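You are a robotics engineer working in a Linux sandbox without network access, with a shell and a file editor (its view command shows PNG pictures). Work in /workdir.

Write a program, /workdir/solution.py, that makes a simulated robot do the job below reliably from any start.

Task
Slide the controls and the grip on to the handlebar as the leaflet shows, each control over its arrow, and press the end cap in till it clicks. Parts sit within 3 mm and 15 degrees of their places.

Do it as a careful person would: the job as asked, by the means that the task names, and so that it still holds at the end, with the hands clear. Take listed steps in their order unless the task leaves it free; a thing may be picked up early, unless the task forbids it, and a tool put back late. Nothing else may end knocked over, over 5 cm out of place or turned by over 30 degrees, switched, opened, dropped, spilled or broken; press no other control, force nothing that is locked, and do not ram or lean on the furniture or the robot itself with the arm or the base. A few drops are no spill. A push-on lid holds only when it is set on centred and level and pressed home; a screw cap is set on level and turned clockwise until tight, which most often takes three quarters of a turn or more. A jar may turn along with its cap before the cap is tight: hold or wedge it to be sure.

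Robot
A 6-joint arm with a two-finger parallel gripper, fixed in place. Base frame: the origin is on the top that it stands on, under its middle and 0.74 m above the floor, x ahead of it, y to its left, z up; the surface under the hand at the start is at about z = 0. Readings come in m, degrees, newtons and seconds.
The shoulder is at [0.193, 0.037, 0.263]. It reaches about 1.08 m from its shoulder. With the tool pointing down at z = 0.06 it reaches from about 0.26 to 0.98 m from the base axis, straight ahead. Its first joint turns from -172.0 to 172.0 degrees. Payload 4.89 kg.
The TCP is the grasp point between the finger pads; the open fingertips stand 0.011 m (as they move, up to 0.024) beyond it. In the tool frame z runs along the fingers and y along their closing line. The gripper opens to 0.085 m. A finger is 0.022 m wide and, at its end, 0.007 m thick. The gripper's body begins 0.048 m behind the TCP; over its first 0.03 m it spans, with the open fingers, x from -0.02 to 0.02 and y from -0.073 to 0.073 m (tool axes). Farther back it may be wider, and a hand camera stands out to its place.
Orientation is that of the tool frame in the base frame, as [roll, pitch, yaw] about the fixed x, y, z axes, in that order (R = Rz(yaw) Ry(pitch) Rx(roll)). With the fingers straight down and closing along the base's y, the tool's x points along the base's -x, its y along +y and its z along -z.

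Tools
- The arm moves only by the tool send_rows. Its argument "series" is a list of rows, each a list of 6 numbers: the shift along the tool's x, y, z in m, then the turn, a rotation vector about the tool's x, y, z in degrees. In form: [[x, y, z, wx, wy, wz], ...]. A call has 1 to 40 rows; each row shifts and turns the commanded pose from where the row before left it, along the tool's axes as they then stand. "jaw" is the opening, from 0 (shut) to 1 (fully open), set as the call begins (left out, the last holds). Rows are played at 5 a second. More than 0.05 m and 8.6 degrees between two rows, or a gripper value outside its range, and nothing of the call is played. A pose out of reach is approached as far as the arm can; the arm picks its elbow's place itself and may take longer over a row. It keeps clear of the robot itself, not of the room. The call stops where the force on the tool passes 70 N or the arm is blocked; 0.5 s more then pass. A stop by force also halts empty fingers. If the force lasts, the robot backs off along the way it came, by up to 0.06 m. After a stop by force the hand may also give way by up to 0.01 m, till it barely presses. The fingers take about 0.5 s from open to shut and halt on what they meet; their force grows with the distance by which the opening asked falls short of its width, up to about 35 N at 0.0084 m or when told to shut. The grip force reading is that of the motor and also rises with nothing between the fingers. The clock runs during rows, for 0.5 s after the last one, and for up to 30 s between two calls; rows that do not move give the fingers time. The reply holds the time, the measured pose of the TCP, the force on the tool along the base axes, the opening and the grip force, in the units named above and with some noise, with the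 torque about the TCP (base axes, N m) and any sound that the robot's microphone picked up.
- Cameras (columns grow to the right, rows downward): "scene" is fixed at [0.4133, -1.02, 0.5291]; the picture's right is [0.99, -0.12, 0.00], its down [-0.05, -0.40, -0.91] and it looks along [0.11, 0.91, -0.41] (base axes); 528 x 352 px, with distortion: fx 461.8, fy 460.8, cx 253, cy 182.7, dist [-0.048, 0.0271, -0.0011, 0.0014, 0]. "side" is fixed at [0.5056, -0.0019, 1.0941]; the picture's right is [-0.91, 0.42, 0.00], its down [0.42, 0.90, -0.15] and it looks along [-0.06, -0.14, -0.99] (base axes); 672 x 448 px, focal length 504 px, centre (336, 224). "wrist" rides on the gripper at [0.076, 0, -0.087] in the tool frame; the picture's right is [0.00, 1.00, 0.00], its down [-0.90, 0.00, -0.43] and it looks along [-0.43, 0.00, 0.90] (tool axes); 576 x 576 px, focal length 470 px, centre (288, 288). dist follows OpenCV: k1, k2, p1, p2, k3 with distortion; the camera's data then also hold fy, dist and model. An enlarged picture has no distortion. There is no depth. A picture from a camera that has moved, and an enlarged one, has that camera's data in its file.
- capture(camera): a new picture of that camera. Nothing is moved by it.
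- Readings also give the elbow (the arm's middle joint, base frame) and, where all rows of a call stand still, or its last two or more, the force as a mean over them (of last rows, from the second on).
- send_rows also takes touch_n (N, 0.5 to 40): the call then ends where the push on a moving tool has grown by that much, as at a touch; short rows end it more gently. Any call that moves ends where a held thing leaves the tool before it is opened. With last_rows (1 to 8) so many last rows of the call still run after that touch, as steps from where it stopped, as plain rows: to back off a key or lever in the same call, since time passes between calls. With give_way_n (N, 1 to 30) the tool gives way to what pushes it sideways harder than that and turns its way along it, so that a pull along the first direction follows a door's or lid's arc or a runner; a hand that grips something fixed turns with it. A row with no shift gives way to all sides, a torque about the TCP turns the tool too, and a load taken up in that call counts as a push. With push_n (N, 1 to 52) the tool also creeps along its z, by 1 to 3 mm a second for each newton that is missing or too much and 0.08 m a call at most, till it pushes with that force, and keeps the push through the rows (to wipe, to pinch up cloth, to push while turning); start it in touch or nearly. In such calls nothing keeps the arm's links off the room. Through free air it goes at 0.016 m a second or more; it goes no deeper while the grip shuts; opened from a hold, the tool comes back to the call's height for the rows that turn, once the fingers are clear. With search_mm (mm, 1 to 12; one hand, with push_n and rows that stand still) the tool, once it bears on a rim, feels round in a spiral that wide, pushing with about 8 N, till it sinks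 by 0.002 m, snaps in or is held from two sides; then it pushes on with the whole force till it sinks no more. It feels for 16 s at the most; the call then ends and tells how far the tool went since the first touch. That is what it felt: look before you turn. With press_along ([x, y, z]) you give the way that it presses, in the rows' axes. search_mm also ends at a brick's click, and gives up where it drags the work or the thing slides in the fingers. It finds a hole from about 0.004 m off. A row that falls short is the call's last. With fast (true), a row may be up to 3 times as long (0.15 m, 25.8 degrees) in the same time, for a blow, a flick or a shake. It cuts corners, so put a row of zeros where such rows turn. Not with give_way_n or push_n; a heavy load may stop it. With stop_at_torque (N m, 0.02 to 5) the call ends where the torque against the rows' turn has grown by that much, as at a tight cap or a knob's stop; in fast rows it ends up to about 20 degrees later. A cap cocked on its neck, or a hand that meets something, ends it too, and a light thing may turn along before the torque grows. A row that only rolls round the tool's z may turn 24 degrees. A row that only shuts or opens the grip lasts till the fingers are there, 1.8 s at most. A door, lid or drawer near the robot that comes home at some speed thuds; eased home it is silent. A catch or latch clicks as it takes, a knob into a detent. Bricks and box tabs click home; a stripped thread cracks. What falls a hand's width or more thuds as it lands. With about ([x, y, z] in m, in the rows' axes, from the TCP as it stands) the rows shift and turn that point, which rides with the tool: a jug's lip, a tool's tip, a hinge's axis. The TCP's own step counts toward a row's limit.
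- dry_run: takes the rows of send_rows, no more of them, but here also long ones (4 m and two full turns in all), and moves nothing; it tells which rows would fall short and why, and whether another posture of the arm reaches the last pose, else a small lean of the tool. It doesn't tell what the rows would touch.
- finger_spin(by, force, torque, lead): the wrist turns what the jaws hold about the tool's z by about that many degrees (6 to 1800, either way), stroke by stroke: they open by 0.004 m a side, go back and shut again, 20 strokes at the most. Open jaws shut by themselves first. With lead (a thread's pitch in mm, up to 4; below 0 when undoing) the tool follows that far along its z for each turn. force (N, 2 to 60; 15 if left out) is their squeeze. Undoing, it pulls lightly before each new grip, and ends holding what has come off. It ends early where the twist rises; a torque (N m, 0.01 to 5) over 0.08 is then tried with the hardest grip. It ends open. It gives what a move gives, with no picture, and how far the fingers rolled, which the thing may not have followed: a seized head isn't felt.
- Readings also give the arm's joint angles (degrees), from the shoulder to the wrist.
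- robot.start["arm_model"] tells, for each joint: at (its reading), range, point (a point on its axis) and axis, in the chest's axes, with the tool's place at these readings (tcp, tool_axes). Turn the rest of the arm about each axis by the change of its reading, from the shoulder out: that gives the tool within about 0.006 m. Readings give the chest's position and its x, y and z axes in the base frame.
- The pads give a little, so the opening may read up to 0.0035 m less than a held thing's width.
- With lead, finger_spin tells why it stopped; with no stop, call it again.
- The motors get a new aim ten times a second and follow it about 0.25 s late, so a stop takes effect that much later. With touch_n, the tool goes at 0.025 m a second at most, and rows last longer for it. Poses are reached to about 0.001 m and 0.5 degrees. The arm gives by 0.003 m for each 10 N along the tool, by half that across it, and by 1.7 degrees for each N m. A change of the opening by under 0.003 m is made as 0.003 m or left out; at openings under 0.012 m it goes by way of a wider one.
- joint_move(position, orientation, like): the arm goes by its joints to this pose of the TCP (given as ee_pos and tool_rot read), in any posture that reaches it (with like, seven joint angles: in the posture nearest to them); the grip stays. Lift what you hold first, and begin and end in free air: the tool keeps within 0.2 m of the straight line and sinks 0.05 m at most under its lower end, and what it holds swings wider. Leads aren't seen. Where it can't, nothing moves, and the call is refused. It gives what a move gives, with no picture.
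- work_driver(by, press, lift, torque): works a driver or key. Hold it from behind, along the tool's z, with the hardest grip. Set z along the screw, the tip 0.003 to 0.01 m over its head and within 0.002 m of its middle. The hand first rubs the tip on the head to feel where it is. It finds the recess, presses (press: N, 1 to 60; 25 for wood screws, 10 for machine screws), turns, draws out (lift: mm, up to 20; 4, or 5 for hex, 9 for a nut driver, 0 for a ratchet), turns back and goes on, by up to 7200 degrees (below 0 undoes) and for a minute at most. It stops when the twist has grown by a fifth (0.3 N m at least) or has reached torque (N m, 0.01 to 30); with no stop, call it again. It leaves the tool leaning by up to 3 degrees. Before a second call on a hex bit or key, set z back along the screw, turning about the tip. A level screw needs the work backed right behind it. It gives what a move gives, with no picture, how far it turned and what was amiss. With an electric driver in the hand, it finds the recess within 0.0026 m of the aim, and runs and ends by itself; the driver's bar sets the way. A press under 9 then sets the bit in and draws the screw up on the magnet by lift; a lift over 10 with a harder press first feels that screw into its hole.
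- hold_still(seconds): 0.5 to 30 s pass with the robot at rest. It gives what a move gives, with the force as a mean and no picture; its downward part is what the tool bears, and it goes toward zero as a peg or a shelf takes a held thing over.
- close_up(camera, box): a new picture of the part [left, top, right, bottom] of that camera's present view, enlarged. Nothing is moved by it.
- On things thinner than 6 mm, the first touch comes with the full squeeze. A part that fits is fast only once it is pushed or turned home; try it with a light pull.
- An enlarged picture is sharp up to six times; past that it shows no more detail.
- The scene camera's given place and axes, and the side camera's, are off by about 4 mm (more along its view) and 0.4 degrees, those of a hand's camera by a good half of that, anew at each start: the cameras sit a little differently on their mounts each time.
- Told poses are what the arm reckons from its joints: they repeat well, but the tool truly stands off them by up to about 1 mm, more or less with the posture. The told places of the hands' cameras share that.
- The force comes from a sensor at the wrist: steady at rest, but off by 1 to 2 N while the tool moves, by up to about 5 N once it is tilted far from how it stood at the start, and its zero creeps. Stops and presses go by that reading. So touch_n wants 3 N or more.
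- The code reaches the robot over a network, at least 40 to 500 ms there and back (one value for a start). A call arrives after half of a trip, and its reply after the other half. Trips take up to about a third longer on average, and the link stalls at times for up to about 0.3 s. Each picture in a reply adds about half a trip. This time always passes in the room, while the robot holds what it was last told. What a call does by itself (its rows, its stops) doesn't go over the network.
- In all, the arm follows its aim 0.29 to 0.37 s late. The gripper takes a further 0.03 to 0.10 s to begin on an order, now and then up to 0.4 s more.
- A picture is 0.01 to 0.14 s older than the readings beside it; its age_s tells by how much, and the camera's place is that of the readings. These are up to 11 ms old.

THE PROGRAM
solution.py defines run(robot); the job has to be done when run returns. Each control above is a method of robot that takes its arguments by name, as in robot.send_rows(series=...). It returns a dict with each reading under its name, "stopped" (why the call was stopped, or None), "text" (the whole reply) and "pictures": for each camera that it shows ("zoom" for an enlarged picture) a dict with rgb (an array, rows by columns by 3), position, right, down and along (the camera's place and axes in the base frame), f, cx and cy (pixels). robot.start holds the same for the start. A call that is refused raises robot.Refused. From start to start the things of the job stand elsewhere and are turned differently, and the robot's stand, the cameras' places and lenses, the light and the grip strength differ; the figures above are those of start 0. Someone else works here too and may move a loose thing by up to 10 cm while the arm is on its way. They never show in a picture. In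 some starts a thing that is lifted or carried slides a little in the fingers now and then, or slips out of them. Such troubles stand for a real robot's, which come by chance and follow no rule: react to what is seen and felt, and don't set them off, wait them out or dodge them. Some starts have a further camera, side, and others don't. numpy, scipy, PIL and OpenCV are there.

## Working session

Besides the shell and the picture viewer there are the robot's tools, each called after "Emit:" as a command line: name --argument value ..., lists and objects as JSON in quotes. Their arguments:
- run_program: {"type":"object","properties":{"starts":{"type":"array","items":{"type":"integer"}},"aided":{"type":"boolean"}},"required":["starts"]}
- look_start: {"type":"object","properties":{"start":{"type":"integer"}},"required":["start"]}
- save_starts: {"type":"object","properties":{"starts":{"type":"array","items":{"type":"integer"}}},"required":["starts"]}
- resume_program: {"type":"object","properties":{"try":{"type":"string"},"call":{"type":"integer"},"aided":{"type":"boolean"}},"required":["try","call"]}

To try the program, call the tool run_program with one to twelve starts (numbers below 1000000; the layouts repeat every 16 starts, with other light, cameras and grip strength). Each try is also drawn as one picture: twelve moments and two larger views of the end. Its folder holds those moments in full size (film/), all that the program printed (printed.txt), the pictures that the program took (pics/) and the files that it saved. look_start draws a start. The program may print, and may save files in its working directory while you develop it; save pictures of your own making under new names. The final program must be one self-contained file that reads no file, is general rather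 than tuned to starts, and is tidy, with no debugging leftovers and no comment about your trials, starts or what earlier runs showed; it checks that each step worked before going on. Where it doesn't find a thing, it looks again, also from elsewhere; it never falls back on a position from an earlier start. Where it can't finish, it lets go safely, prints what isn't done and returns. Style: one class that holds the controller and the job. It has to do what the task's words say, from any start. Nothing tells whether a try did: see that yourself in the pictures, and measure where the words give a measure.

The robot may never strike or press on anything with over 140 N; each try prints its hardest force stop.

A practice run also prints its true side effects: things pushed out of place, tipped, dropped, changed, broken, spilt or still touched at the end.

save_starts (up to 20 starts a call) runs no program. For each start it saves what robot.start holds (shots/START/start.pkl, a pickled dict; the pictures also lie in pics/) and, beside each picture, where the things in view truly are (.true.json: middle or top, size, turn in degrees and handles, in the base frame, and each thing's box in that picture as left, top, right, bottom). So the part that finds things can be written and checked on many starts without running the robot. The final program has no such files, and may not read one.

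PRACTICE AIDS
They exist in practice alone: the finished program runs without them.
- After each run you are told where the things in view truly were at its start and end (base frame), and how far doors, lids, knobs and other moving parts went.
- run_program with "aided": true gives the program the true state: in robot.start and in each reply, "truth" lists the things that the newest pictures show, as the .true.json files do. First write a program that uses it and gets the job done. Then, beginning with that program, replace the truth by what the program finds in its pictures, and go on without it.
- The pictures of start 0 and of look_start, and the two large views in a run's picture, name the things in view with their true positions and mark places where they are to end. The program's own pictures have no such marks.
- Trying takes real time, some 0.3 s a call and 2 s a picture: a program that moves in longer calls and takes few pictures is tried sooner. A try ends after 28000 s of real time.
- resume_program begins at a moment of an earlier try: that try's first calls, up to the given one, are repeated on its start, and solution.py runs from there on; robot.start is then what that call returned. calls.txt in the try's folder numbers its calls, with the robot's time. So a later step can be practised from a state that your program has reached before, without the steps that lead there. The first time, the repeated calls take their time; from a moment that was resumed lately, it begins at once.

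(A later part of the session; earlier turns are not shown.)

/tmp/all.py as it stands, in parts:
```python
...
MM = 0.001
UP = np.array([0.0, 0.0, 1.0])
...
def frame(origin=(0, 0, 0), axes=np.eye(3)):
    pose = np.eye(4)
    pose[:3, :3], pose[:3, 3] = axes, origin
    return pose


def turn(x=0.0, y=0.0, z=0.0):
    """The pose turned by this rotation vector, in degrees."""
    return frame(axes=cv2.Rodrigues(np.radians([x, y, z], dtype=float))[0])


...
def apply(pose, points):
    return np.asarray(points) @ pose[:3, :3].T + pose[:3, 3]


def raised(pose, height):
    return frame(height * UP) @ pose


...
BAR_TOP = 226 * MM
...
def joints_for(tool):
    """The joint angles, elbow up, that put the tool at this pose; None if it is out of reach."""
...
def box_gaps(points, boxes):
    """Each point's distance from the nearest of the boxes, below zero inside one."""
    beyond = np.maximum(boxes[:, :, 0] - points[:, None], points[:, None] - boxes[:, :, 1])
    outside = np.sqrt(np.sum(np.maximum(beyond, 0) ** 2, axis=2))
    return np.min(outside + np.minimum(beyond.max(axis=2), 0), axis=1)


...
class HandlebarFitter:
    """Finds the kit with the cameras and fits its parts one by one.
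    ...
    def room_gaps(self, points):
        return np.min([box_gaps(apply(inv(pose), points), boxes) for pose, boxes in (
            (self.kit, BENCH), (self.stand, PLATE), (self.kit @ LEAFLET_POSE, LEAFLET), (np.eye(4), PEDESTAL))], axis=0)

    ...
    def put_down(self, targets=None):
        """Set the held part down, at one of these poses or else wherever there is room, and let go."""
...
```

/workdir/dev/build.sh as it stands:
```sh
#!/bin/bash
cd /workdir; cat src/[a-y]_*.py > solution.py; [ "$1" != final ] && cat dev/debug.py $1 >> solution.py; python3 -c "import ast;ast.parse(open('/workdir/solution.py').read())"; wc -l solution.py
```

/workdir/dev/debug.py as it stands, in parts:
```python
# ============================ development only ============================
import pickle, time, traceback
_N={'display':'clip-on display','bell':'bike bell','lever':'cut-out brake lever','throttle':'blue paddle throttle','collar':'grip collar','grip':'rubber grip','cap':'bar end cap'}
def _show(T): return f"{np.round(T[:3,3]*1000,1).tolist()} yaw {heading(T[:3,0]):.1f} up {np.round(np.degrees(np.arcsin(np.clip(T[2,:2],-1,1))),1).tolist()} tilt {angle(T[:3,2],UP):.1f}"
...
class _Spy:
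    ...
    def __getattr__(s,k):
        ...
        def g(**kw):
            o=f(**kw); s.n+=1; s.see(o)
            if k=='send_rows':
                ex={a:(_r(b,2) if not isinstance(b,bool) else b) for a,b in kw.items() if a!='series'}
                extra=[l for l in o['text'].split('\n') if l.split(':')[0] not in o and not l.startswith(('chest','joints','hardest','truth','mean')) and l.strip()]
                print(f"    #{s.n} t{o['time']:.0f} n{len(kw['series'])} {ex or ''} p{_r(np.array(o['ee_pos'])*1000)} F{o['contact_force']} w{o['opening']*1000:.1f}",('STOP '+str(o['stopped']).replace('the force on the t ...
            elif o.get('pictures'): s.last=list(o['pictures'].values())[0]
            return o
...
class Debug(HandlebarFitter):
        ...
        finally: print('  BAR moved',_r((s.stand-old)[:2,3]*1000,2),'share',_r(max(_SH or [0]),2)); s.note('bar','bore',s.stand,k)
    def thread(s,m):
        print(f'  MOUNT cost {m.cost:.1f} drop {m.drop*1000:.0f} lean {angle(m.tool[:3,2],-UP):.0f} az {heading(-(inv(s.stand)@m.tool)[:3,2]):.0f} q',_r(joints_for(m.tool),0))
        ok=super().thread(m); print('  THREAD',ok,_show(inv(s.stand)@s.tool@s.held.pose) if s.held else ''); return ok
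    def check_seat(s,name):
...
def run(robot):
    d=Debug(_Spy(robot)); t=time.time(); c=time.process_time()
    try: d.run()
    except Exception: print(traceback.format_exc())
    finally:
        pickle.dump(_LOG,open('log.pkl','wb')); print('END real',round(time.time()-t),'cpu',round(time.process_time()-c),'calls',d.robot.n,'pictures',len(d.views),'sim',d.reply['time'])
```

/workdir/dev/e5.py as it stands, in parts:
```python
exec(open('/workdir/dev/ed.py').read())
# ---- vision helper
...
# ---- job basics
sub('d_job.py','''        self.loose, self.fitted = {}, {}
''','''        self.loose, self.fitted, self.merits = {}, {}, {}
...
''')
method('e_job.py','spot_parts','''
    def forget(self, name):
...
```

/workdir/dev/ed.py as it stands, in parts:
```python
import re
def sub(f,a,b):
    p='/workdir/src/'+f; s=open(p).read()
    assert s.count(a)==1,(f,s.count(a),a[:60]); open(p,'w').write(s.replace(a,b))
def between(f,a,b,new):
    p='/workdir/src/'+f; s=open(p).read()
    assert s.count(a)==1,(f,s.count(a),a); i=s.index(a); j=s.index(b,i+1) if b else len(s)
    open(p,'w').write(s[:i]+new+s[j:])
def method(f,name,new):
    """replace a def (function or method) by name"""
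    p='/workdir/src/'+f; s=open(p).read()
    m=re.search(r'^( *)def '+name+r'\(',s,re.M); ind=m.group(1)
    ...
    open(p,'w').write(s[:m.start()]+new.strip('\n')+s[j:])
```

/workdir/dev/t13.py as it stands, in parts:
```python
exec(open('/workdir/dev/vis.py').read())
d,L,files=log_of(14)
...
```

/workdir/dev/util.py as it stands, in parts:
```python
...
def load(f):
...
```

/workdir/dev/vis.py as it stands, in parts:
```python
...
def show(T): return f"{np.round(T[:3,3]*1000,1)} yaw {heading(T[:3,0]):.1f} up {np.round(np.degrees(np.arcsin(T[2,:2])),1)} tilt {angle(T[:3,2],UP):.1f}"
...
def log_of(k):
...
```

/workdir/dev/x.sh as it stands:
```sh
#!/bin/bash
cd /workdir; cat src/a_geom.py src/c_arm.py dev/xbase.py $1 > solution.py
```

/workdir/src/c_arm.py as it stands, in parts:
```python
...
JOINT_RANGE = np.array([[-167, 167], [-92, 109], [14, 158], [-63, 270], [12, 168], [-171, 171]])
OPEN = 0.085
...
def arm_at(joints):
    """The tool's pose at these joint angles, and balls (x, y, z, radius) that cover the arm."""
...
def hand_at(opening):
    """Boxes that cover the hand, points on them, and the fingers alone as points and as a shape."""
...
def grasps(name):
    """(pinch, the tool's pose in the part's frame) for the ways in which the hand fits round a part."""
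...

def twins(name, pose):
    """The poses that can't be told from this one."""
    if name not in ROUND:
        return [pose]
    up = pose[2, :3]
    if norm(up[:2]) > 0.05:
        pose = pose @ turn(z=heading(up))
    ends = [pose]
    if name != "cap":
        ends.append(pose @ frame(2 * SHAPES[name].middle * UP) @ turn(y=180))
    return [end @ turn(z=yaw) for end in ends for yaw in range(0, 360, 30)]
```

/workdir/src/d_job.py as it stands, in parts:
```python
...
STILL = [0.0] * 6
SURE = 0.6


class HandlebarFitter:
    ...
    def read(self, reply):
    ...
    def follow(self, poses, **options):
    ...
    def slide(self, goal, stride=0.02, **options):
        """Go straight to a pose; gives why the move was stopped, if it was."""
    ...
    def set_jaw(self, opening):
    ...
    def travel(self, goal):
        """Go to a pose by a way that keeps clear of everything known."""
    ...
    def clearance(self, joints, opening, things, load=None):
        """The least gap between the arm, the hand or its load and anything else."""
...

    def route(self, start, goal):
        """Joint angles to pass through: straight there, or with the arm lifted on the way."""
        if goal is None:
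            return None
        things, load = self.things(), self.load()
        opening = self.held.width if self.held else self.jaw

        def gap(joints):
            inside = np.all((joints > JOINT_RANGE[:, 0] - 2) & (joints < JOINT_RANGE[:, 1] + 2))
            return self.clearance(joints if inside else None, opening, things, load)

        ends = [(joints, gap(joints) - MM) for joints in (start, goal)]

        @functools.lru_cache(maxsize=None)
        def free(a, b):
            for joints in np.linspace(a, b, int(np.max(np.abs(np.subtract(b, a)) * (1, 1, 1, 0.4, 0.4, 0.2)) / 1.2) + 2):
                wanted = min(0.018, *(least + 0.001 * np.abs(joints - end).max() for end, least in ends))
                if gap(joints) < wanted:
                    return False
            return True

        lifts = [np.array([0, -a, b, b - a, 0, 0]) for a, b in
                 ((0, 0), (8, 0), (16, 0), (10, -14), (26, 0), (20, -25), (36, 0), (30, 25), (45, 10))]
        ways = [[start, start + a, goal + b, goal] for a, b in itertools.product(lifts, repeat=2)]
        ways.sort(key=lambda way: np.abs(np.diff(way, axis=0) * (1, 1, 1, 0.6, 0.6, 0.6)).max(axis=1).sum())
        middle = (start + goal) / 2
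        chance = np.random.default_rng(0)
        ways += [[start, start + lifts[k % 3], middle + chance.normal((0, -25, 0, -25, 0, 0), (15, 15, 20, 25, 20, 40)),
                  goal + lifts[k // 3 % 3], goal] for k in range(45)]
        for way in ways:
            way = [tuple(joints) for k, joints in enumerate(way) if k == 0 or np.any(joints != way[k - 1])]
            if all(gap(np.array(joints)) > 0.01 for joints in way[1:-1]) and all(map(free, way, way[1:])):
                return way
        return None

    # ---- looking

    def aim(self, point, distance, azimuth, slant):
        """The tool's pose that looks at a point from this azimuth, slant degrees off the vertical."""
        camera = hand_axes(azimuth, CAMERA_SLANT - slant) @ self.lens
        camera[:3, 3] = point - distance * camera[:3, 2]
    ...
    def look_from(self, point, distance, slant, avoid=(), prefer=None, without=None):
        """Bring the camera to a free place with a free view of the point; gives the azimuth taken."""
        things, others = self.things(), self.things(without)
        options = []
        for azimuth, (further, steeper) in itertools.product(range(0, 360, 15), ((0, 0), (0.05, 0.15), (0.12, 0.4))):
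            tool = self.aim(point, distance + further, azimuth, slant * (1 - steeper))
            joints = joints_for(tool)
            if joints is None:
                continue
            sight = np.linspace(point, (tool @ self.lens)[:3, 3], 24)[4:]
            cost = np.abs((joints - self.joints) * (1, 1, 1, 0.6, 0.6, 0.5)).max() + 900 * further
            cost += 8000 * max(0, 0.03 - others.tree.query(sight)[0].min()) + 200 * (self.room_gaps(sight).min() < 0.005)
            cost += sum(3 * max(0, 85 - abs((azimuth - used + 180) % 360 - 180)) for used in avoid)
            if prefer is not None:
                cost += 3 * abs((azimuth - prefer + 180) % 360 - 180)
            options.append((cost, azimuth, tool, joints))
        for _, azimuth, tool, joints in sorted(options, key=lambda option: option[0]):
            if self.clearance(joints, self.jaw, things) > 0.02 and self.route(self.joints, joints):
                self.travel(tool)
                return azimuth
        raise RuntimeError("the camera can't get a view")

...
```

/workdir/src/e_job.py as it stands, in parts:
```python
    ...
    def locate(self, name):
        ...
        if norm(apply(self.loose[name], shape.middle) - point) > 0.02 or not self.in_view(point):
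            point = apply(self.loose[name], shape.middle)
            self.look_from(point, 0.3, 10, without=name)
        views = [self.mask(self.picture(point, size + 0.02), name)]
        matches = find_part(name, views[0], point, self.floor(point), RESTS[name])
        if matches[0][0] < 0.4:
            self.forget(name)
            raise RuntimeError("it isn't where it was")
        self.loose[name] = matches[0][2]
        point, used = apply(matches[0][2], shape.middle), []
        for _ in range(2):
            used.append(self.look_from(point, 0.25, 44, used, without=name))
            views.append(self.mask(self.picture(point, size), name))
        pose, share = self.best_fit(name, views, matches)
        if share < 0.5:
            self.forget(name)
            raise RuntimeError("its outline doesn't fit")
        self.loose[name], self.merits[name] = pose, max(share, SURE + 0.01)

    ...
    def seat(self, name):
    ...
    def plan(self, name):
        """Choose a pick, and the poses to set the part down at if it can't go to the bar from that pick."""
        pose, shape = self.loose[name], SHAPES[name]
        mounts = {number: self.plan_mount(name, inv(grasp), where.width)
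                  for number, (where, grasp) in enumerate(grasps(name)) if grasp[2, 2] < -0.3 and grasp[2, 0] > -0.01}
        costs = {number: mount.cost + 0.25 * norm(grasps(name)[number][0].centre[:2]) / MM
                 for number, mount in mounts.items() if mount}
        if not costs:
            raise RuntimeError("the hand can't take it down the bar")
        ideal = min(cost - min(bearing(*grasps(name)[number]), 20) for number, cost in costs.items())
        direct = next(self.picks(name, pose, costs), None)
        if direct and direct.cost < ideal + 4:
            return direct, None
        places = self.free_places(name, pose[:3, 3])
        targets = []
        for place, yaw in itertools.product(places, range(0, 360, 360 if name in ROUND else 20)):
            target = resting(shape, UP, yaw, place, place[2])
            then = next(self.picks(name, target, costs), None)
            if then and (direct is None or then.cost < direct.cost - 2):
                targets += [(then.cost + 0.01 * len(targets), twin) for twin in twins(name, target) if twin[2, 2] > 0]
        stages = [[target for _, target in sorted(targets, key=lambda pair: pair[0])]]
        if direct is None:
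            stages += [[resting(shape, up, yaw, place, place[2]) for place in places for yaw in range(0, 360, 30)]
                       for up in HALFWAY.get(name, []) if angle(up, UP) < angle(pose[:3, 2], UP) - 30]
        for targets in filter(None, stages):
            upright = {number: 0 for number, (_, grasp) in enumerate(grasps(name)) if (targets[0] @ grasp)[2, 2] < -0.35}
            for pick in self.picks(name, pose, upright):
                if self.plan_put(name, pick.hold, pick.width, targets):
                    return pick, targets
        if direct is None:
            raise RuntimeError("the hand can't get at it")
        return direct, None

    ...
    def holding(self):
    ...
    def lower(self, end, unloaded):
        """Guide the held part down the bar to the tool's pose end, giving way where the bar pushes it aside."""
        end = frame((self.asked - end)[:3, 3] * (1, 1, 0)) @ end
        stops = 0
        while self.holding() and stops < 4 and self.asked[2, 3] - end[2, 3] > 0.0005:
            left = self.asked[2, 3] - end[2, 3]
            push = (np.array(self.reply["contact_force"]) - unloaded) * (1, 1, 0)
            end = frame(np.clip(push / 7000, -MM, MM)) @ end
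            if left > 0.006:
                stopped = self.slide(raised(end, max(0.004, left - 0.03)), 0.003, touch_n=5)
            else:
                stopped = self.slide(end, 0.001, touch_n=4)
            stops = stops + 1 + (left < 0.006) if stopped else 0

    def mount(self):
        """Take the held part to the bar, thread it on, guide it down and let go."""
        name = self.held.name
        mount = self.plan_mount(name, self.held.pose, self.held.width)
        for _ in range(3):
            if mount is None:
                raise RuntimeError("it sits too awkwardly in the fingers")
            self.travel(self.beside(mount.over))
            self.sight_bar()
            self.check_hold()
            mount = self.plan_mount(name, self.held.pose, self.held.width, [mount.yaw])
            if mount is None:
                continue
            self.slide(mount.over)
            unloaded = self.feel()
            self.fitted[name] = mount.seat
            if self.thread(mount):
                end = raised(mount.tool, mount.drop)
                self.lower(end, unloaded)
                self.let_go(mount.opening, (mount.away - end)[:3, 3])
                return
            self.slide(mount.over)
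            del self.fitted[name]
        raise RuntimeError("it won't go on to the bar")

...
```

View /workdir/pics/a.png

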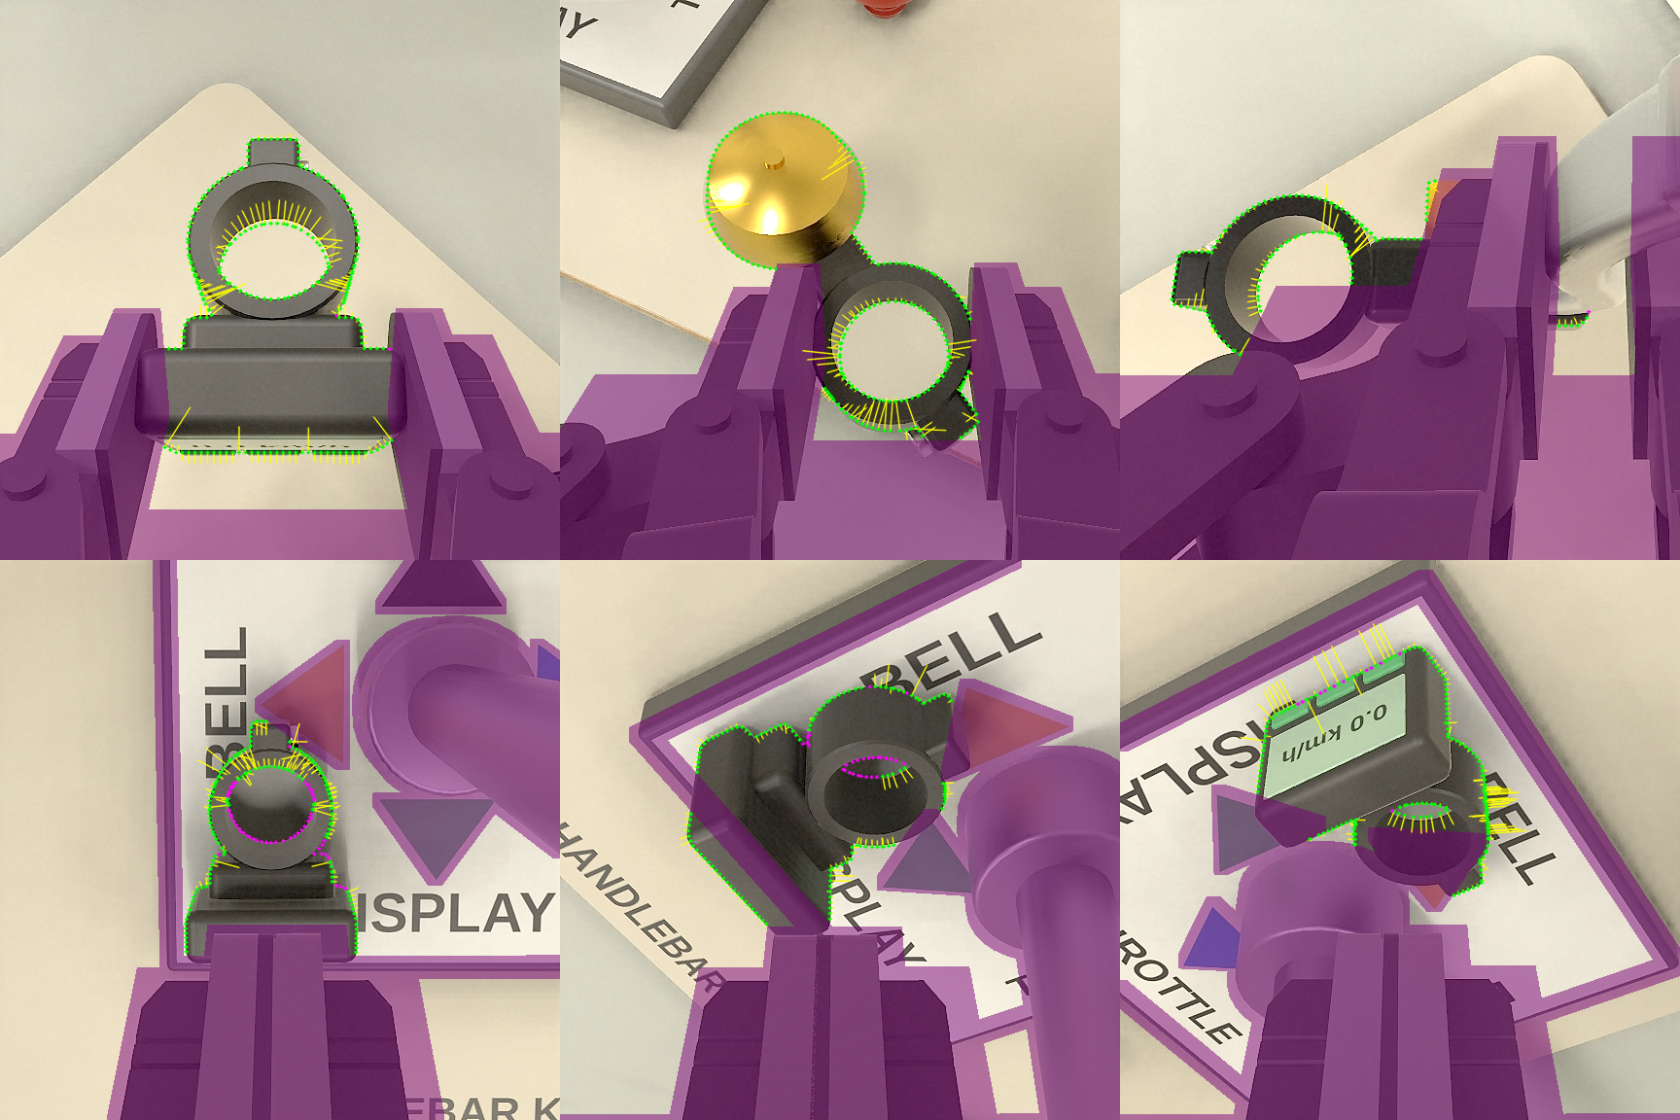

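```bash
cd /workdir; cat > dev/e6.py <<'EOF'
exec(open('/workdir/dev/ed.py').read())
method('d_job.py','route','''
    def route(self, start, goal):
        """Joint angles to pass through.  Where it can, the way keeps above anything that stands on the bench."""
        if goal is None:
            return None
        things, load = self.things(), self.load()
        opening = self.held.width if self.held else self.jaw
        points = np.concatenate([hand_at(round(opening, 3)).tips] + [load] * (load is not None))

        def gap(joints):
            inside = np.all((joints > JOINT_RANGE[:, 0] - 2) & (joints < JOINT_RANGE[:, 1] + 2))
            return self.clearance(joints if inside else None, opening, things, load)

        def lowest(joints):
            tool = arm_at(joints)[0]
            return tool[:2, 3], apply(tool, points)[:, 2].min()

        ends = [(joints, gap(joints) - MM, *lowest(joints)) for joints in (start, goal)]

        def samples(a, b):
            return np.linspace(a, b, int(np.max(np.abs(np.subtract(b, a)) * (1, 1, 1, 0.4, 0.4, 0.2)) / 1.2) + 2)

        @functools.lru_cache(maxsize=None)
        def high(a, b):
            return all(height > min(HEADROOM, *(low - 0.008 + 2 * max(0, norm(place - spot) - 0.025)
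                                                for _, _, spot, low in ends))
                       for place, height in map(lowest, samples(a, b)))

        @functools.lru_cache(maxsize=None)
        def free(a, b):
            return all(gap(joints) > min(0.018, *(least + 0.001 * np.abs(joints - end).max() for end, least, _, _ in ends))
                       for joints in samples(a, b))

        lifts = [np.array([0, -a, b, b - a, 0, 0]) for a, b in (
            (0, 0), (3, -4), (8, 0), (6, -9), (16, 0), (10, -14), (26, 0), (20, -25), (36, 0), (30, 25), (45, 10))]
        ways = [[start, start + a, goal + b, goal] for a, b in itertools.product(lifts, repeat=2)]
        ways.sort(key=lambda way: np.abs(np.diff(way, axis=0) * (1, 1, 1, 0.6, 0.6, 0.6)).max(axis=1).sum())
        middle = (start + goal) / 2
        chance = np.random.default_rng(0)
        ways += [[start, start + lifts[k % 5], middle + chance.normal((0, -25, 0, -25, 0, 0), (15, 15, 20, 25, 20, 40)),
                  goal + lifts[k // 5 % 5], goal] for k in range(50)]
        ways = [[tuple(joints) for k, joints in enumerate(way) if k == 0 or np.any(joints != way[k - 1])] for way in ways]
        for keep_high, way in itertools.product((True, False), ways):
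            if (not keep_high or all(map(high, way, way[1:]))) \\
                    and all(gap(np.array(joints)) > 0.01 for joints in way[1:-1]) and all(map(free, way, way[1:])):
                return way
        return None
''')
sub('d_job.py','SURE = 0.6\n','SURE = 0.6\nHEADROOM = 0.15\n')
sub('d_job.py','''            if self.clearance(joints, self.jaw, things) > 0.02 and self.route(self.joints, joints):
                self.travel(tool)
''','''            if self.clearance(joints, OPEN, things) > 0.02 and self.route(self.joints, joints):
                self.travel(tool)
                if self.jaw < OPEN and not self.held:
                    self.set_jaw(OPEN)
''')
sub('e_job.py','''        self.loose[name] = matches[0][2]
        point, used''','''        point, used''')
sub('e_job.py','self.look_from(point, 0.25, 44, used, without=name)','self.look_from(point, 0.28, 44, used, without=name)')
sub('e_job.py','direct.cost < ideal + 4','direct.cost < ideal + 8')
sub('e_job.py','then.cost < direct.cost - 2','then.cost < direct.cost - 5')
sub('e_job.py','''upright = {number: 0 for number, (_, grasp) in enumerate(grasps(name)) if (targets[0] @ grasp)[2, 2] < -0.35}''','''upright = {number: off_axis(where) for number, (where, grasp) in enumerate(grasps(name))
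                       if (targets[0] @ grasp)[2, 2] < -0.35}''')
sub('e_job.py','''mount.cost + 0.25 * norm(grasps(name)[number][0].centre[:2]) / MM
                 for number''','''mount.cost + off_axis(grasps(name)[number][0]) for number''')
sub('c_arm.py','def twins(','''def off_axis(where):
    """What it costs to hold a part this far from its bore."""
    return 0.25 * norm(where.centre[:2]) / MM


def twins(''')
method('e_job.py','thread','''
    def side_push(self, unloaded):
        return (np.array(self.reply["contact_force"]) - unloaded) * (1, 1, 0)

    def thread(self, mount, unloaded):
        """Start the part on the bar by light pecks, following the push of its chamfer; gives whether it went on."""
        entry = raised(mount.tool, BAR_TOP - mount.seat[2, 3])
        for offset in [0 * UP] + [1.8 * MM * turn(z=azimuth)[:3, 0] for azimuth in (0, 180, 90, 270)]:
            aim, height = frame(offset) @ entry, 0.0045
            self.slide(raised(aim, height), 0.006)
            for _ in range(5):
                stopped = self.follow([raised(aim, h) for h in np.arange(height, -0.008, -0.0007)], touch_n=3.5)
                if not self.holding():
                    raise RuntimeError("it slipped out over the bar")
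                before, height = height, self.tool[2, 3] - entry[2, 3] + 0.0007
                if not stopped or height < -0.0045:
                    return True
                push = self.side_push(unloaded)
                aim = frame((self.tool - aim)[:3, 3] * (1, 1, 0)) @ aim
                if norm(push) > 0.55:
                    aim = frame(0.6 * MM * push / norm(push)) @ aim
                elif height > before - 0.0005:
                    break
        return False
''')
sub('e_job.py','''            push = (np.array(self.reply["contact_force"]) - unloaded) * (1, 1, 0)
            end = frame(np.clip(push / 7000, -MM, MM)) @ end''','''            end = frame(np.clip(self.side_push(unloaded) / 7000, -MM, MM)) @ end''')
sub('e_job.py','if self.thread(mount):','if self.thread(mount, unloaded):')
s=open('/workdir/dev/debug.py').read()
s=s.replace("def thread(s,m):","def thread(s,m,u):").replace("super().thread(m);","super().thread(m,u);")
s=s.replace("""str(o['stopped']).replace('the force on the tool changed by as much as was asked','touch')[:70]""","""str(o['stopped']).replace('the force on the tool changed by as much as was asked','touch').replace('stopped in ','').split(';')[0][:70]""")
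s=s.replace("""    except Exception: print(traceback.format_exc())
    finally:
""","""    except Exception: print(traceback.format_exc())
    finally:
        open('full.txt','w').write('\\n'.join(_FULL))
""")
s=s.replace("import pickle, time, traceback\n","""import pickle, time, traceback, builtins
_FULL=[]; _OUT=[]
def print(*a):
    t=' '.join(map(str,a)); _FULL.append(t)
    if t.startswith(('END','Not done','Traceback','SEAT')) or not t.startswith((' ','STAND','LOCATE','PLAN')): builtins.print(t[:(3000 if t.startswith('Trace') else 150)])
""")
open('/workdir/dev/debug.py','w').write(s)
EOF
python3 dev/e6.py; bash dev/build.sh
```

```text
1469 solution.py
```

Emit:
run_program --starts '[3]' --aided true

```text
start 3: the program ran to its end; ended at 193 s after 86 calls; force stops 0; side effects: cockpit display is still touched; picture: runs/016_start3/film.png
truly, at the start (base frame, m): clip-on display middle [0.301, -0.313, 0.026], turned 71.0 degrees; bike bell middle [0.177, -0.305, 0.013], turned 175.0 degrees; cut-out brake lever middle [0.325, -0.207, 0.073], turned -165.0 degrees; blue paddle throttle middle [0.25, -0.691, 0.02], turned 72.0 degrees; grip collar middle [0.336, -0.599, 0.014], turned -137.0 degrees; rubber grip middle [0.374, -0.727, 0.054], turned -38.0 degrees; bar end cap middle [0.442, -0.56, 0.021], turned 108.0 degrees; handlebar stand middle [0.335, -0.46, 0.118], turned -90.0 degrees; handlebar kit board middle [0.325, -0.46, 0.005], turned -90.0 degrees
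truly, at the end (base frame, m): clip-on display middle [0.32, -0.496, 0.261], turned -90.0 degrees; bike bell middle [0.177, -0.305, 0.013], turned 175.0 degrees; cut-out brake lever middle [0.325, -0.207, 0.073], turned -165.0 degrees; blue paddle throttle middle [0.25, -0.691, 0.02], turned 72.0 degrees; grip collar middle [0.336, -0.599, 0.014], turned -137.0 degrees; rubber grip middle [0.374, -0.727, 0.054], turned -38.0 degrees; bar end cap middle [0.442, -0.56, 0.021], turned 108.0 degrees; handlebar stand middle [0.335, -0.46, 0.118], turned -90.0 degrees; handlebar kit board middle [0.325, -0.46, 0.005], turned -90.0 degrees
display: it sits too awkwardly in the fingers
display: it isn't where it was
display: it sits too awkwardly in the fingers
display: there is no free way for the arm
display: there is no free way for the arm
display: there is no free way for the arm
display: there is no free way for the arm
Not done: the display isn't fitted: there is no free way for the arm
END real 331 cpu 38 calls 86 pictures 32 sim 192.3
```

```bash
cd /workdir; cut -c1-220 runs/016_start3/full.txt | grep -v "spot time" | tail -n +6 | head -90
```

```text
STAND [334.2, -458.4, 0.0] yaw -89.8 up [0.0, 0.0] tilt 0.0 fix [-0.18, -0.61, -2.67, 0.01, -0.1, -0.16] white [148.5 147.  136. ] {'name': 'handlebar stand', 'centre': [0.335, -0.46, 0.118], 'size': [0.146, 0.146, 0.217
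    #11 t19 n7  p[306.1, -304.3, 385.4] F[0.5, -0.5, 0.7] w85.0   
  SPOT display 0.85 [292.5, -310.8, 9.0] yaw -15.0 up [0.0, 0.0] tilt 0.0 TRUE [293.9, -310.6] z[9.0, 43.0] yaw -19.0 tilt 0
  SPOT lever 0.84 [332.4, -227.2, 9.0] yaw 105.0 up [0.0, 0.0] tilt 0.0 TRUE [331.3, -230.7] z[9.0, 138.0] yaw 105.0 tilt 0
  SPOT bell 0.82 [177.7, -322.0, 0.0] yaw 90.0 up [0.0, 0.0] tilt 0.0 TRUE [175.4, -322.9] z[0.0, 26.0] yaw 85.0 tilt 0
  SPOT cap 0.45 [433.5, -543.7, 14.8] yaw 120.0 up [55.4, 0.0] tilt 55.4 TRUE [442.0, -560.0] z[9.0, 33.0] yaw 18.0 tilt 0
    #13 t23 n9  p[276.9, -642.6, 385.9] F[0.4, -1.4, 1.1] w85.0   
  SPOT collar 0.94 [335.4, -597.0, 9.0] yaw 0.0 up [0.0, 0.0] tilt 0.0 TRUE [336.0, -599.0] z[9.0, 19.0] yaw 133.0 tilt 0
  SPOT cap 0.90 [441.1, -557.7, 9.0] yaw 0.0 up [0.0, 0.0] tilt 0.0 TRUE [442.0, -560.0] z[9.0, 33.0] yaw 18.0 tilt 0
  SPOT throttle 0.86 [233.2, -687.2, 9.0] yaw -15.0 up [0.0, 0.0] tilt 0.0 TRUE [235.1, -686.1] z[9.0, 31.0] yaw -18.0 tilt 0
  SPOT grip 0.76 [373.4, -725.7, 9.0] yaw 0.0 up [0.0, 0.0] tilt 0.0 TRUE [374.0, -727.0] z[9.0, 99.0] yaw -128.0 tilt 0
    #15 t28 n15  p[299.4, -312.2, 214.0] F[0.2, 0.8, -0.3] w85.0   
    #18 t30 n6  p[345.5, -231.8, 167.0] F[-0.4, -1.2, -0.1] w85.0   
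    #20 t34 n12  p[380.5, -357.1, 167.1] F[0.0, 0.1, -1.2] w85.0   
LOCATE display merit 0.80 share 0.68 [293.2, -309.2, 9.2] yaw -18.6 up [0.0, 0.0] tilt 0.0 TRUE [293.9, -310.6] z[9.0, 43.0] yaw -19.0 tilt 0 (0.9s)
PLAN display cost -7.8 lean 37 az 0 w 41.8 open 58 q [-56.0, 34.0, 114.0, 116.0, 112.0, -31.0] direct (1.9s)
    #22 t39 n4 {'jaw': 0.68} p[380.5, -357.2, 166.9] F[0.3, 0.0, -1.2] w58.1   
    #23 t44 n24  p[363.2, -332.7, 87.2] F[0.0, -0.5, -2.6] w58.1   
    #25 t46 n2  p[348.6, -327.4, 68.7] F[-0.3, -0.1, -2.2] w58.1   
    #26 t48 n9 {'touch_n': 6.0} p[327.4, -321.5, 39.9] F[-0.3, 0.4, -2.2] w58.1   
    #27 t50 n4 {'jaw': 0.0} p[327.6, -321.5, 40.2] F[-0.6, 0.1, -1.8] w42.1   
  TAKE share [0.68] shift [-0.2, -0.3, 0.1] w 0.0421
    #28 t52 n6  p[327.6, -321.0, 90.3] F[-0.2, 0.0, -3.6] w42.1   
  HOLD display change [0.4, 1.0, 1.0, -0.0, 1.0, -0.2] shares [0.91] in tool [10.6, 1.0, 45.8] axis 0.0 [293.6, -308.2, 60.4] yaw -19.0 up [-0.9, -0.0] tilt 0.9 TRUE [293.9, -309.6] z[59.0, 93.0] yaw -19.0 tilt 0
display: it sits too awkwardly in the fingers
    #30 t57 n19  p[161.8, -510.8, 81.1] F[-0.1, 0.3, -2.1] w42.1   
    #31 t59 n4  p[162.4, -510.9, 42.5] F[-0.2, 0.6, -2.5] w42.1   
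    #32 t63 n13 {'touch_n': 3.5} p[162.0, -511.0, 31.4] F[0.4, 0.6, -1.9] w42.1 STOP row 13: touch  
    #33 t64 n4 {'jaw': 0.61} p[161.9, -511.0, 31.4] F[0.0, 0.6, -1.8] w51.5   
    #34 t67 n7  p[185.3, -537.8, 81.3] F[0.3, 0.5, -2.4] w51.5   
    #35 t69 n6  p[143.1, -488.4, 205.4] F[0.1, -0.1, -1.1] w51.5   
    #36 t71 n4 {'jaw': 1.0} p[143.0, -487.8, 205.1] F[0.0, 0.0, -1.0] w85.0   
    #39 t74 n10  p[188.2, -407.9, 158.9] F[-0.1, -0.8, 0.2] w85.0   
    #41 t78 n15  p[222.4, -533.6, 158.7] F[-0.3, 0.2, -0.9] w85.0   
LOCATE display merit 0.81 share 0.73 [138.1, -482.9, 0.2] yaw -48.9 up [0.0, 0.0] tilt 0.0 TRUE [139.1, -484.3] z[0.0, 34.0] yaw -49.0 tilt 0 (0.8s)
PLAN display cost -7.8 lean 37 az 0 w 41.8 open 58 q [-84.0, 44.0, 95.0, 106.0, 111.0, -29.0] direct (1.8s)
    #43 t83 n4 {'jaw': 0.68} p[222.5, -533.6, 158.9] F[-0.2, 0.0, -0.8] w58.5   
    #44 t88 n21  p[186.7, -537.9, 79.2] F[0.0, -0.2, -2.3] w58.5   
  TAKE share [0.0] shift  w 0.0585
display: it isn't where it was
    #46 t90 n5  p[141.8, -488.1, 206.0] F[-0.3, -0.3, -1.3] w58.5   
    #47 t92 n4 {'jaw': 1.0} p[141.8, -488.1, 205.8] F[-0.1, 0.0, -0.8] w85.0   
  SPOT display 0.71 [139.7, -415.5, 0.0] yaw -30.0 up [0.0, 0.0] tilt 0.0 TRUE [139.9, -416.6] z[0.0, 34.0] yaw -36.0 tilt 0
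    #49 t94 n3  p[145.3, -419.1, 205.1] F[-0.2, 0.2, -1.1] w85.0   
    #51 t98 n12  p[190.5, -339.4, 158.7] F[-0.5, -0.7, -0.2] w85.0   
    #53 t102 n15  p[224.7, -464.9, 158.3] F[-0.3, 0.5, -0.7] w85.0   
LOCATE display merit 0.78 share 0.73 [138.9, -415.0, 0.1] yaw -35.4 up [0.0, -0.0] tilt 0.0 TRUE [139.9, -416.6] z[0.0, 34.0] yaw -36.0 tilt 0 (0.8s)
PLAN display cost -15.9 lean 7 az -0 w 30.8 open 47 q [-94.0, 27.0, 133.0, 156.0, 96.0, -58.0] RESTAGE (3.1s)
    #55 t108 n4 {'jaw': 0.55} p[224.7, -464.8, 158.4] F[-0.3, 0.6, -0.9] w47.2   
    #56 t114 n25  p[146.8, -420.2, 85.9] F[0.0, 0.0, -0.4] w47.2   
    #58 t115 n2  p[144.4, -418.5, 62.4] F[-0.3, 0.0, -0.2] w47.2   
    #59 t117 n9 {'touch_n': 6.0} p[140.2, -415.9, 26.1] F[0.6, 0.3, -0.4] w47.2   
    #60 t119 n4 {'jaw': 0.0} p[140.2, -415.8, 26.0] F[0.5, 0.2, -0.6] w30.8   
  TAKE share [0.8] shift [-0.2, -0.1, 0.2] w 0.0308
    #61 t121 n5  p[140.1, -415.4, 76.6] F[-0.2, 0.3, -1.2] w30.8   
  HOLD display change [0.8, 1.4, 1.9, 0.1, -1.5, -0.9] shares [0.86] in tool [-2.4, 1.2, 23.8] axis -0.2 [140.1, -414.0, 52.7] yaw -36.2 up [1.5, 0.1] tilt 1.5 TRUE [140.9, -415.6] z[50.0, 84.0] yaw -36.0 tilt 0
    #63 t128 n20  p[109.8, -493.2, 76.8] F[0.1, -0.3, -0.8] w30.8   
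    #64 t129 n4  p[111.0, -493.5, 38.7] F[-0.7, -0.6, -0.5] w30.8   
    #65 t133 n13 {'touch_n': 3.5} p[110.9, -493.6, 27.1] F[-0.1, -0.2, 0.6] w30.8 STOP row 13: touch  
    #66 t134 n4 {'jaw': 0.48} p[110.9, -493.6, 27.1] F[0.2, -0.5, 0.3] w41.7   
    #67 t137 n7  p[117.9, -487.3, 87.0] F[-0.2, -0.2, -0.2] w41.7   
    #68 t143 n20  p[114.5, -490.1, 205.2] F[-0.4, -0.3, -0.4] w41.7   
    #69 t145 n4 {'jaw': 1.0} p[114.5, -490.1, 205.2] F[-0.5, 0.1, -0.8] w85.0   
    #72 t152 n22  p[162.4, -407.5, 158.5] F[-0.5, -0.5, -0.1] w85.0   
    #74 t155 n14  p[197.4, -533.0, 158.4] F[0.0, 0.7, -1.6] w85.0   
LOCATE display merit 0.85 share 0.63 [110.2, -492.0, 0.1] yaw 39.8 up [0.0, 0.0] tilt 0.0 TRUE [111.3, -493.8] z[0.0, 34.0] yaw 40.0 tilt 0 (1.1s)
PLAN display cost -7.8 lean 37 az 0 w 41.8 open 58 q [-81.0, 42.0, 135.0, 199.0, 121.0, -127.0] direct (1.9s)
    #76 t160 n4 {'jaw': 0.68} p[197.4, -533.0, 158.5] F[-0.4, 1.0, -1.4] w58.5   
    #77 t169 n37  p[166.5, -445.1, 78.3] F[-0.4, -0.9, -0.4] w58.5   
    #79 t170 n2  p[155.3, -454.9, 59.2] F[-0.8, -0.8, -0.9] w58.5   
    #80 t173 n10 {'touch_n': 6.0} p[139.0, -468.8, 31.3] F[-0.9, -1.1, -1.5] w58.5   
    #81 t175 n4 {'jaw': 0.0} p[139.0, -468.9, 31.6] F[-1.3, -0.9, 1.6] w42.1   
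  TAKE share [0.65] shift [0.1, -0.6, 0.1] w 0.0421
    #82 t176 n5  p[139.0, -468.5, 80.6] F[-0.8, -1.1, -2.6] w42.1   
  HOLD display change [-1.7, 1.1, 0.8, 0.1, 0.9, 0.1] shares [0.98] in tool [12.2, 1.1, 48.0] axis 0.1 [108.3, -492.3, 49.9] yaw 39.8 up [-0.8, 0.1] tilt 0.8 TRUE [109.3, -492.8] z[49.0, 83.0] yaw 40.0 tilt 0
    #84 t192 n35  p[289.0, -496.1, 276.4] F[1.0, -0.6, 1.5] w42.1   
  BAR moved [0.47, 0.91] share 1.0
  HOLD display change [0.1, 0.1, 0.5, 0.3, 0.9, 0.1] shares [0.86] in tool [12.4, 1.2, 47.5] axis -0.2 [327.3, -497.1, 245.6] yaw -179.3 up [-0.9, 0.5] tilt 1.0 TRUE [327.5, -496.0] z[244.0, 279.0] yaw -180.0 tilt 1
display: it sits too awkwardly in the fingers
display: there is no free way for the arm
display: there is no free way for the arm
display: there is no free way for the arm
display: there is no free way for the arm
Not done: the display isn't fitted: there is no free way for the arm
```

View /workdir/runs/016_start3/film.png

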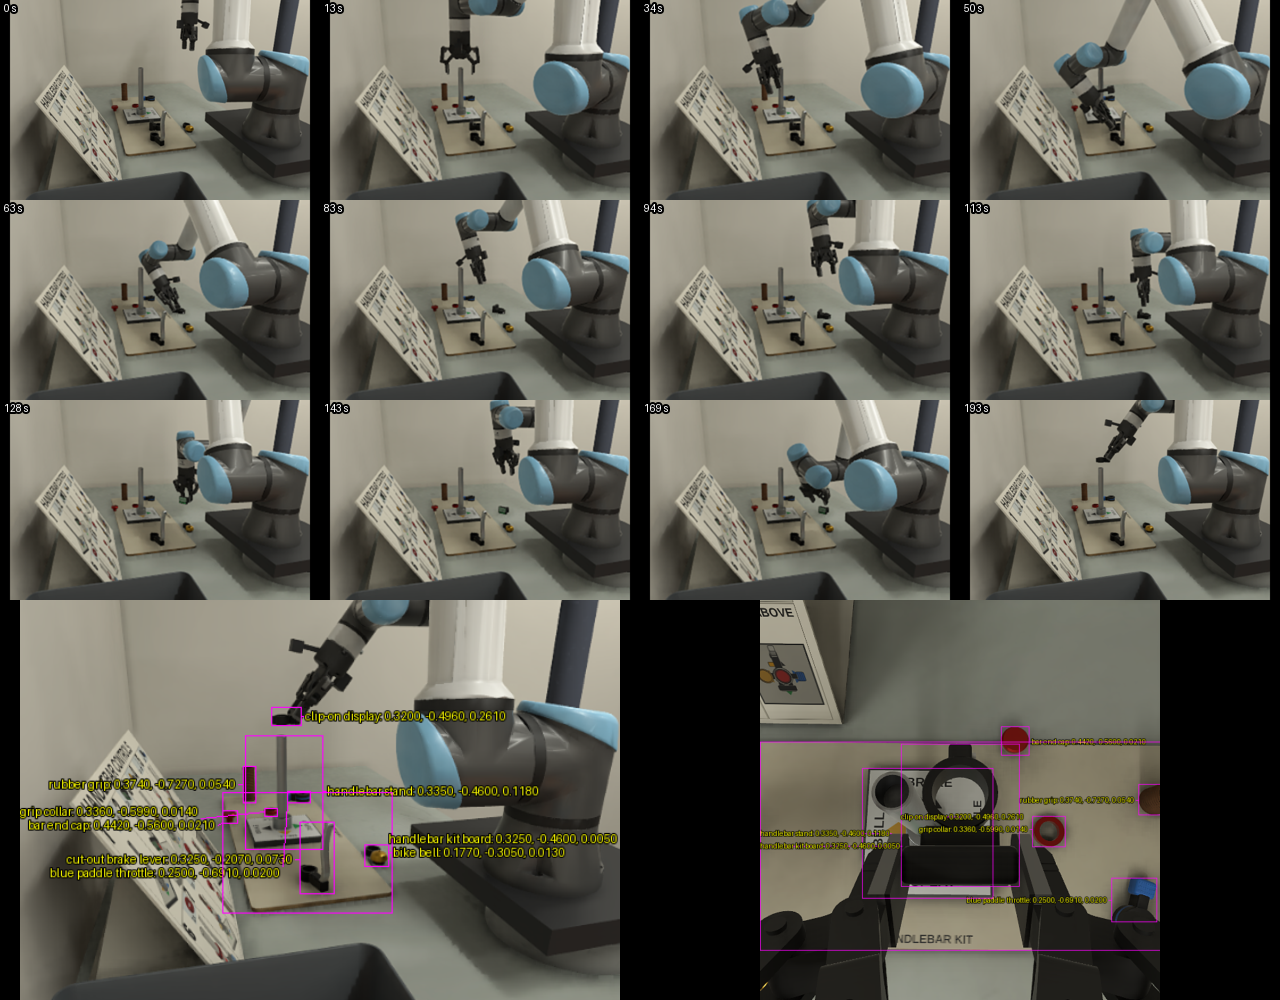

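```bash
cd /workdir; cat >> dev/vis.py <<'EOF'
def state_of(e,start=0):
    class R: pass
    r=R(); r.start=pickle.load(open(f'/workdir/shots/{start}/start.pkl','rb')); h=HandlebarFitter(r)
    if 'state' in e: h.__dict__.update(e['state']); return h
    h.kit,h.stand,h.loose,h.fitted=e['kit'],e['stand'],dict(e['loose']),dict(e['fitted']); h.merits={n:.7 for n in h.loose}
    h.tool=h.asked=e['views'][0]['tool']; h.joints=joints_for(h.tool); h.lens=e['views'][0]['lens']; return h
def why(h,joints,opening,things,load=None):
    if joints is None: return 'unreachable'
    tool,balls=arm_at(joints); hand=hand_at(round(opening,3)); local=apply(inv(tool),things.points); g=box_gaps(local,hand.boxes)-things.room
    return dict(hand_room=h.room_gaps(apply(tool,hand.points)).min(),arm_room=np.min(h.room_gaps(balls[:,:3])-balls[:,3]),arm_things=np.min(things.tree.query(balls[:,:3])[0]-balls[:,3]),hand_things=g.min(),at=np.round(local[g.argmin()]*1000).tolist(),self=np.min(box_gaps(apply(inv(tool),balls[:13,:3]),hand.boxes)-balls[:13,3]))
def mm(d): return {k:(round(v*1000,1) if isinstance(v,float) else v) for k,v in d.items()} if isinstance(d,dict) else d
EOF
python3 - <<'EOF'
exec(open('/workdir/dev/vis.py').read())
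d,L,files=log_of(16)
for e in [e for e in L if e['kind']=='hold'][::3]:
    h=state_of(e,3); hold=inv(h.tool)@e['pose']; h.held=SimpleNamespace(name='display',pose=hold,width=.0418)
    T=h.things('display'); tool=h.seat('display')@inv(hold)
    print('joints',h.joints)
    for dz in (0,.01,.02,.05,.1,.197): print(dz,np.round(joints_for(raised(tool,dz))),mm(why(h,joints_for(raised(tool,dz)),.0498,T)))
print(mm(why(h,h.joints,.0418,T)))
h.travel=lambda g:(print('goal',show(g),np.round(joints_for(g)),mm(why(h,joints_for(g),.0418,T)),h.route(h.joints,joints_for(g))),sys.exit())
h.put_down()
EOF
```

```text
joints [-56.43168842  28.01353269 112.9277002  109.52289942 111.72563064
 -31.17236415]
0 [-95.  27. 130. 153.  54.  83.] {'hand_room': np.float64(34.3), 'arm_room': np.float64(13.8), 'arm_things': np.float64(55.5), 'hand_things': np.float64(-0.2), 'at': [100.0, 1.0, -93.0], 'self': np.float64(164.2)}
0.01 [-95.  26. 130. 151.  54.  83.] {'hand_room': np.float64(44.3), 'arm_room': np.float64(14.2), 'arm_things': np.float64(55.5), 'hand_things': np.float64(-0.2), 'at': [100.0, 1.0, -93.0], 'self': np.float64(164.2)}
0.02 [-95.  24. 129. 150.  54.  83.] {'hand_room': np.float64(54.3), 'arm_room': np.float64(13.8), 'arm_things': np.float64(55.5), 'hand_things': np.float64(0.9), 'at': [91.0, 1.0, -81.0], 'self': np.float64(164.2)}
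0.05 [-95.  19. 129. 144.  54.  83.] {'hand_room': np.float64(84.3), 'arm_room': np.float64(14.0), 'arm_things': np.float64(55.9), 'hand_things': np.float64(17.2), 'at': [17.0, 10.0, 26.0], 'self': np.float64(164.1)}
0.1 [-95.  13. 127. 135.  54.  83.] {'hand_room': np.float64(134.3), 'arm_room': np.float64(14.3), 'arm_things': np.float64(71.3), 'hand_things': np.float64(17.2), 'at': [17.0, 10.0, 26.0], 'self': np.float64(163.7)}
0.197 [-95.   2. 120. 118.  54.  83.] {'hand_room': np.float64(231.3), 'arm_room': np.float64(15.5), 'arm_things': np.float64(139.6), 'hand_things': np.float64(39.9), 'at': [-8.0, 8.0, 57.0], 'self': np.float64(162.0)}
joints [-95.83009434   6.58479801 115.28765826 117.60399511  53.7798284
  82.16037219]
0 [-95.  27. 130. 153.  54.  84.] {'hand_room': np.float64(35.1), 'arm_room': np.float64(14.8), 'arm_things': np.float64(55.7), 'hand_things': np.float64(-0.6), 'at': [99.0, 1.0, -93.0], 'self': np.float64(163.1)}
0.01 [-95.  25. 130. 151.  54.  84.] {'hand_room': np.float64(45.1), 'arm_room': np.float64(14.9), 'arm_things': np.float64(55.7), 'hand_things': np.float64(-0.5), 'at': [99.0, 1.0, -93.0], 'self': np.float64(163.1)}
0.02 [-95.  24. 129. 149.  54.  84.] {'hand_room': np.float64(55.1), 'arm_room': np.float64(14.6), 'arm_things': np.float64(55.7), 'hand_things': np.float64(0.6), 'at': [91.0, 1.0, -80.0], 'self': np.float64(163.1)}
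0.05 [-95.  19. 129. 144.  54.  84.] {'hand_room': np.float64(85.1), 'arm_room': np.float64(14.7), 'arm_things': np.float64(56.4), 'hand_things': np.float64(17.9), 'at': [77.0, 1.0, -62.0], 'self': np.float64(163.0)}
0.1 [-95.  12. 127. 135.  54.  84.] {'hand_room': np.float64(135.1), 'arm_room': np.float64(15.0), 'arm_things': np.float64(72.6), 'hand_things': np.float64(18.2), 'at': [20.0, 10.0, 26.0], 'self': np.float64(162.6)}
0.197 [-95.   2. 120. 118.  54.  84.] {'hand_room': np.float64(232.1), 'arm_room': np.float64(16.1), 'arm_things': np.float64(141.5), 'hand_things': np.float64(41.6), 'at': [-6.0, 8.0, 59.0], 'self': np.float64(160.8)}
{'hand_room': np.float64(229.7), 'arm_room': np.float64(11.2), 'arm_things': np.float64(148.3), 'hand_things': np.float64(40.0), 'at': [-0.0, -31.0, 62.0], 'self': np.float64(161.8)}
goal [ 143.6 -549.8   81.4] yaw 90.4 up [35.7 -0.2] tilt 144.3 [-94.  43.  84.  92.  93.  -4.] {'hand_room': np.float64(57.1), 'arm_room': np.float64(36.3), 'arm_things': np.float64(132.5), 'hand_things': np.float64(100.5), 'at': [-133.0, 73.0, -34.0], 'self': np.float64(101.0)} None
```

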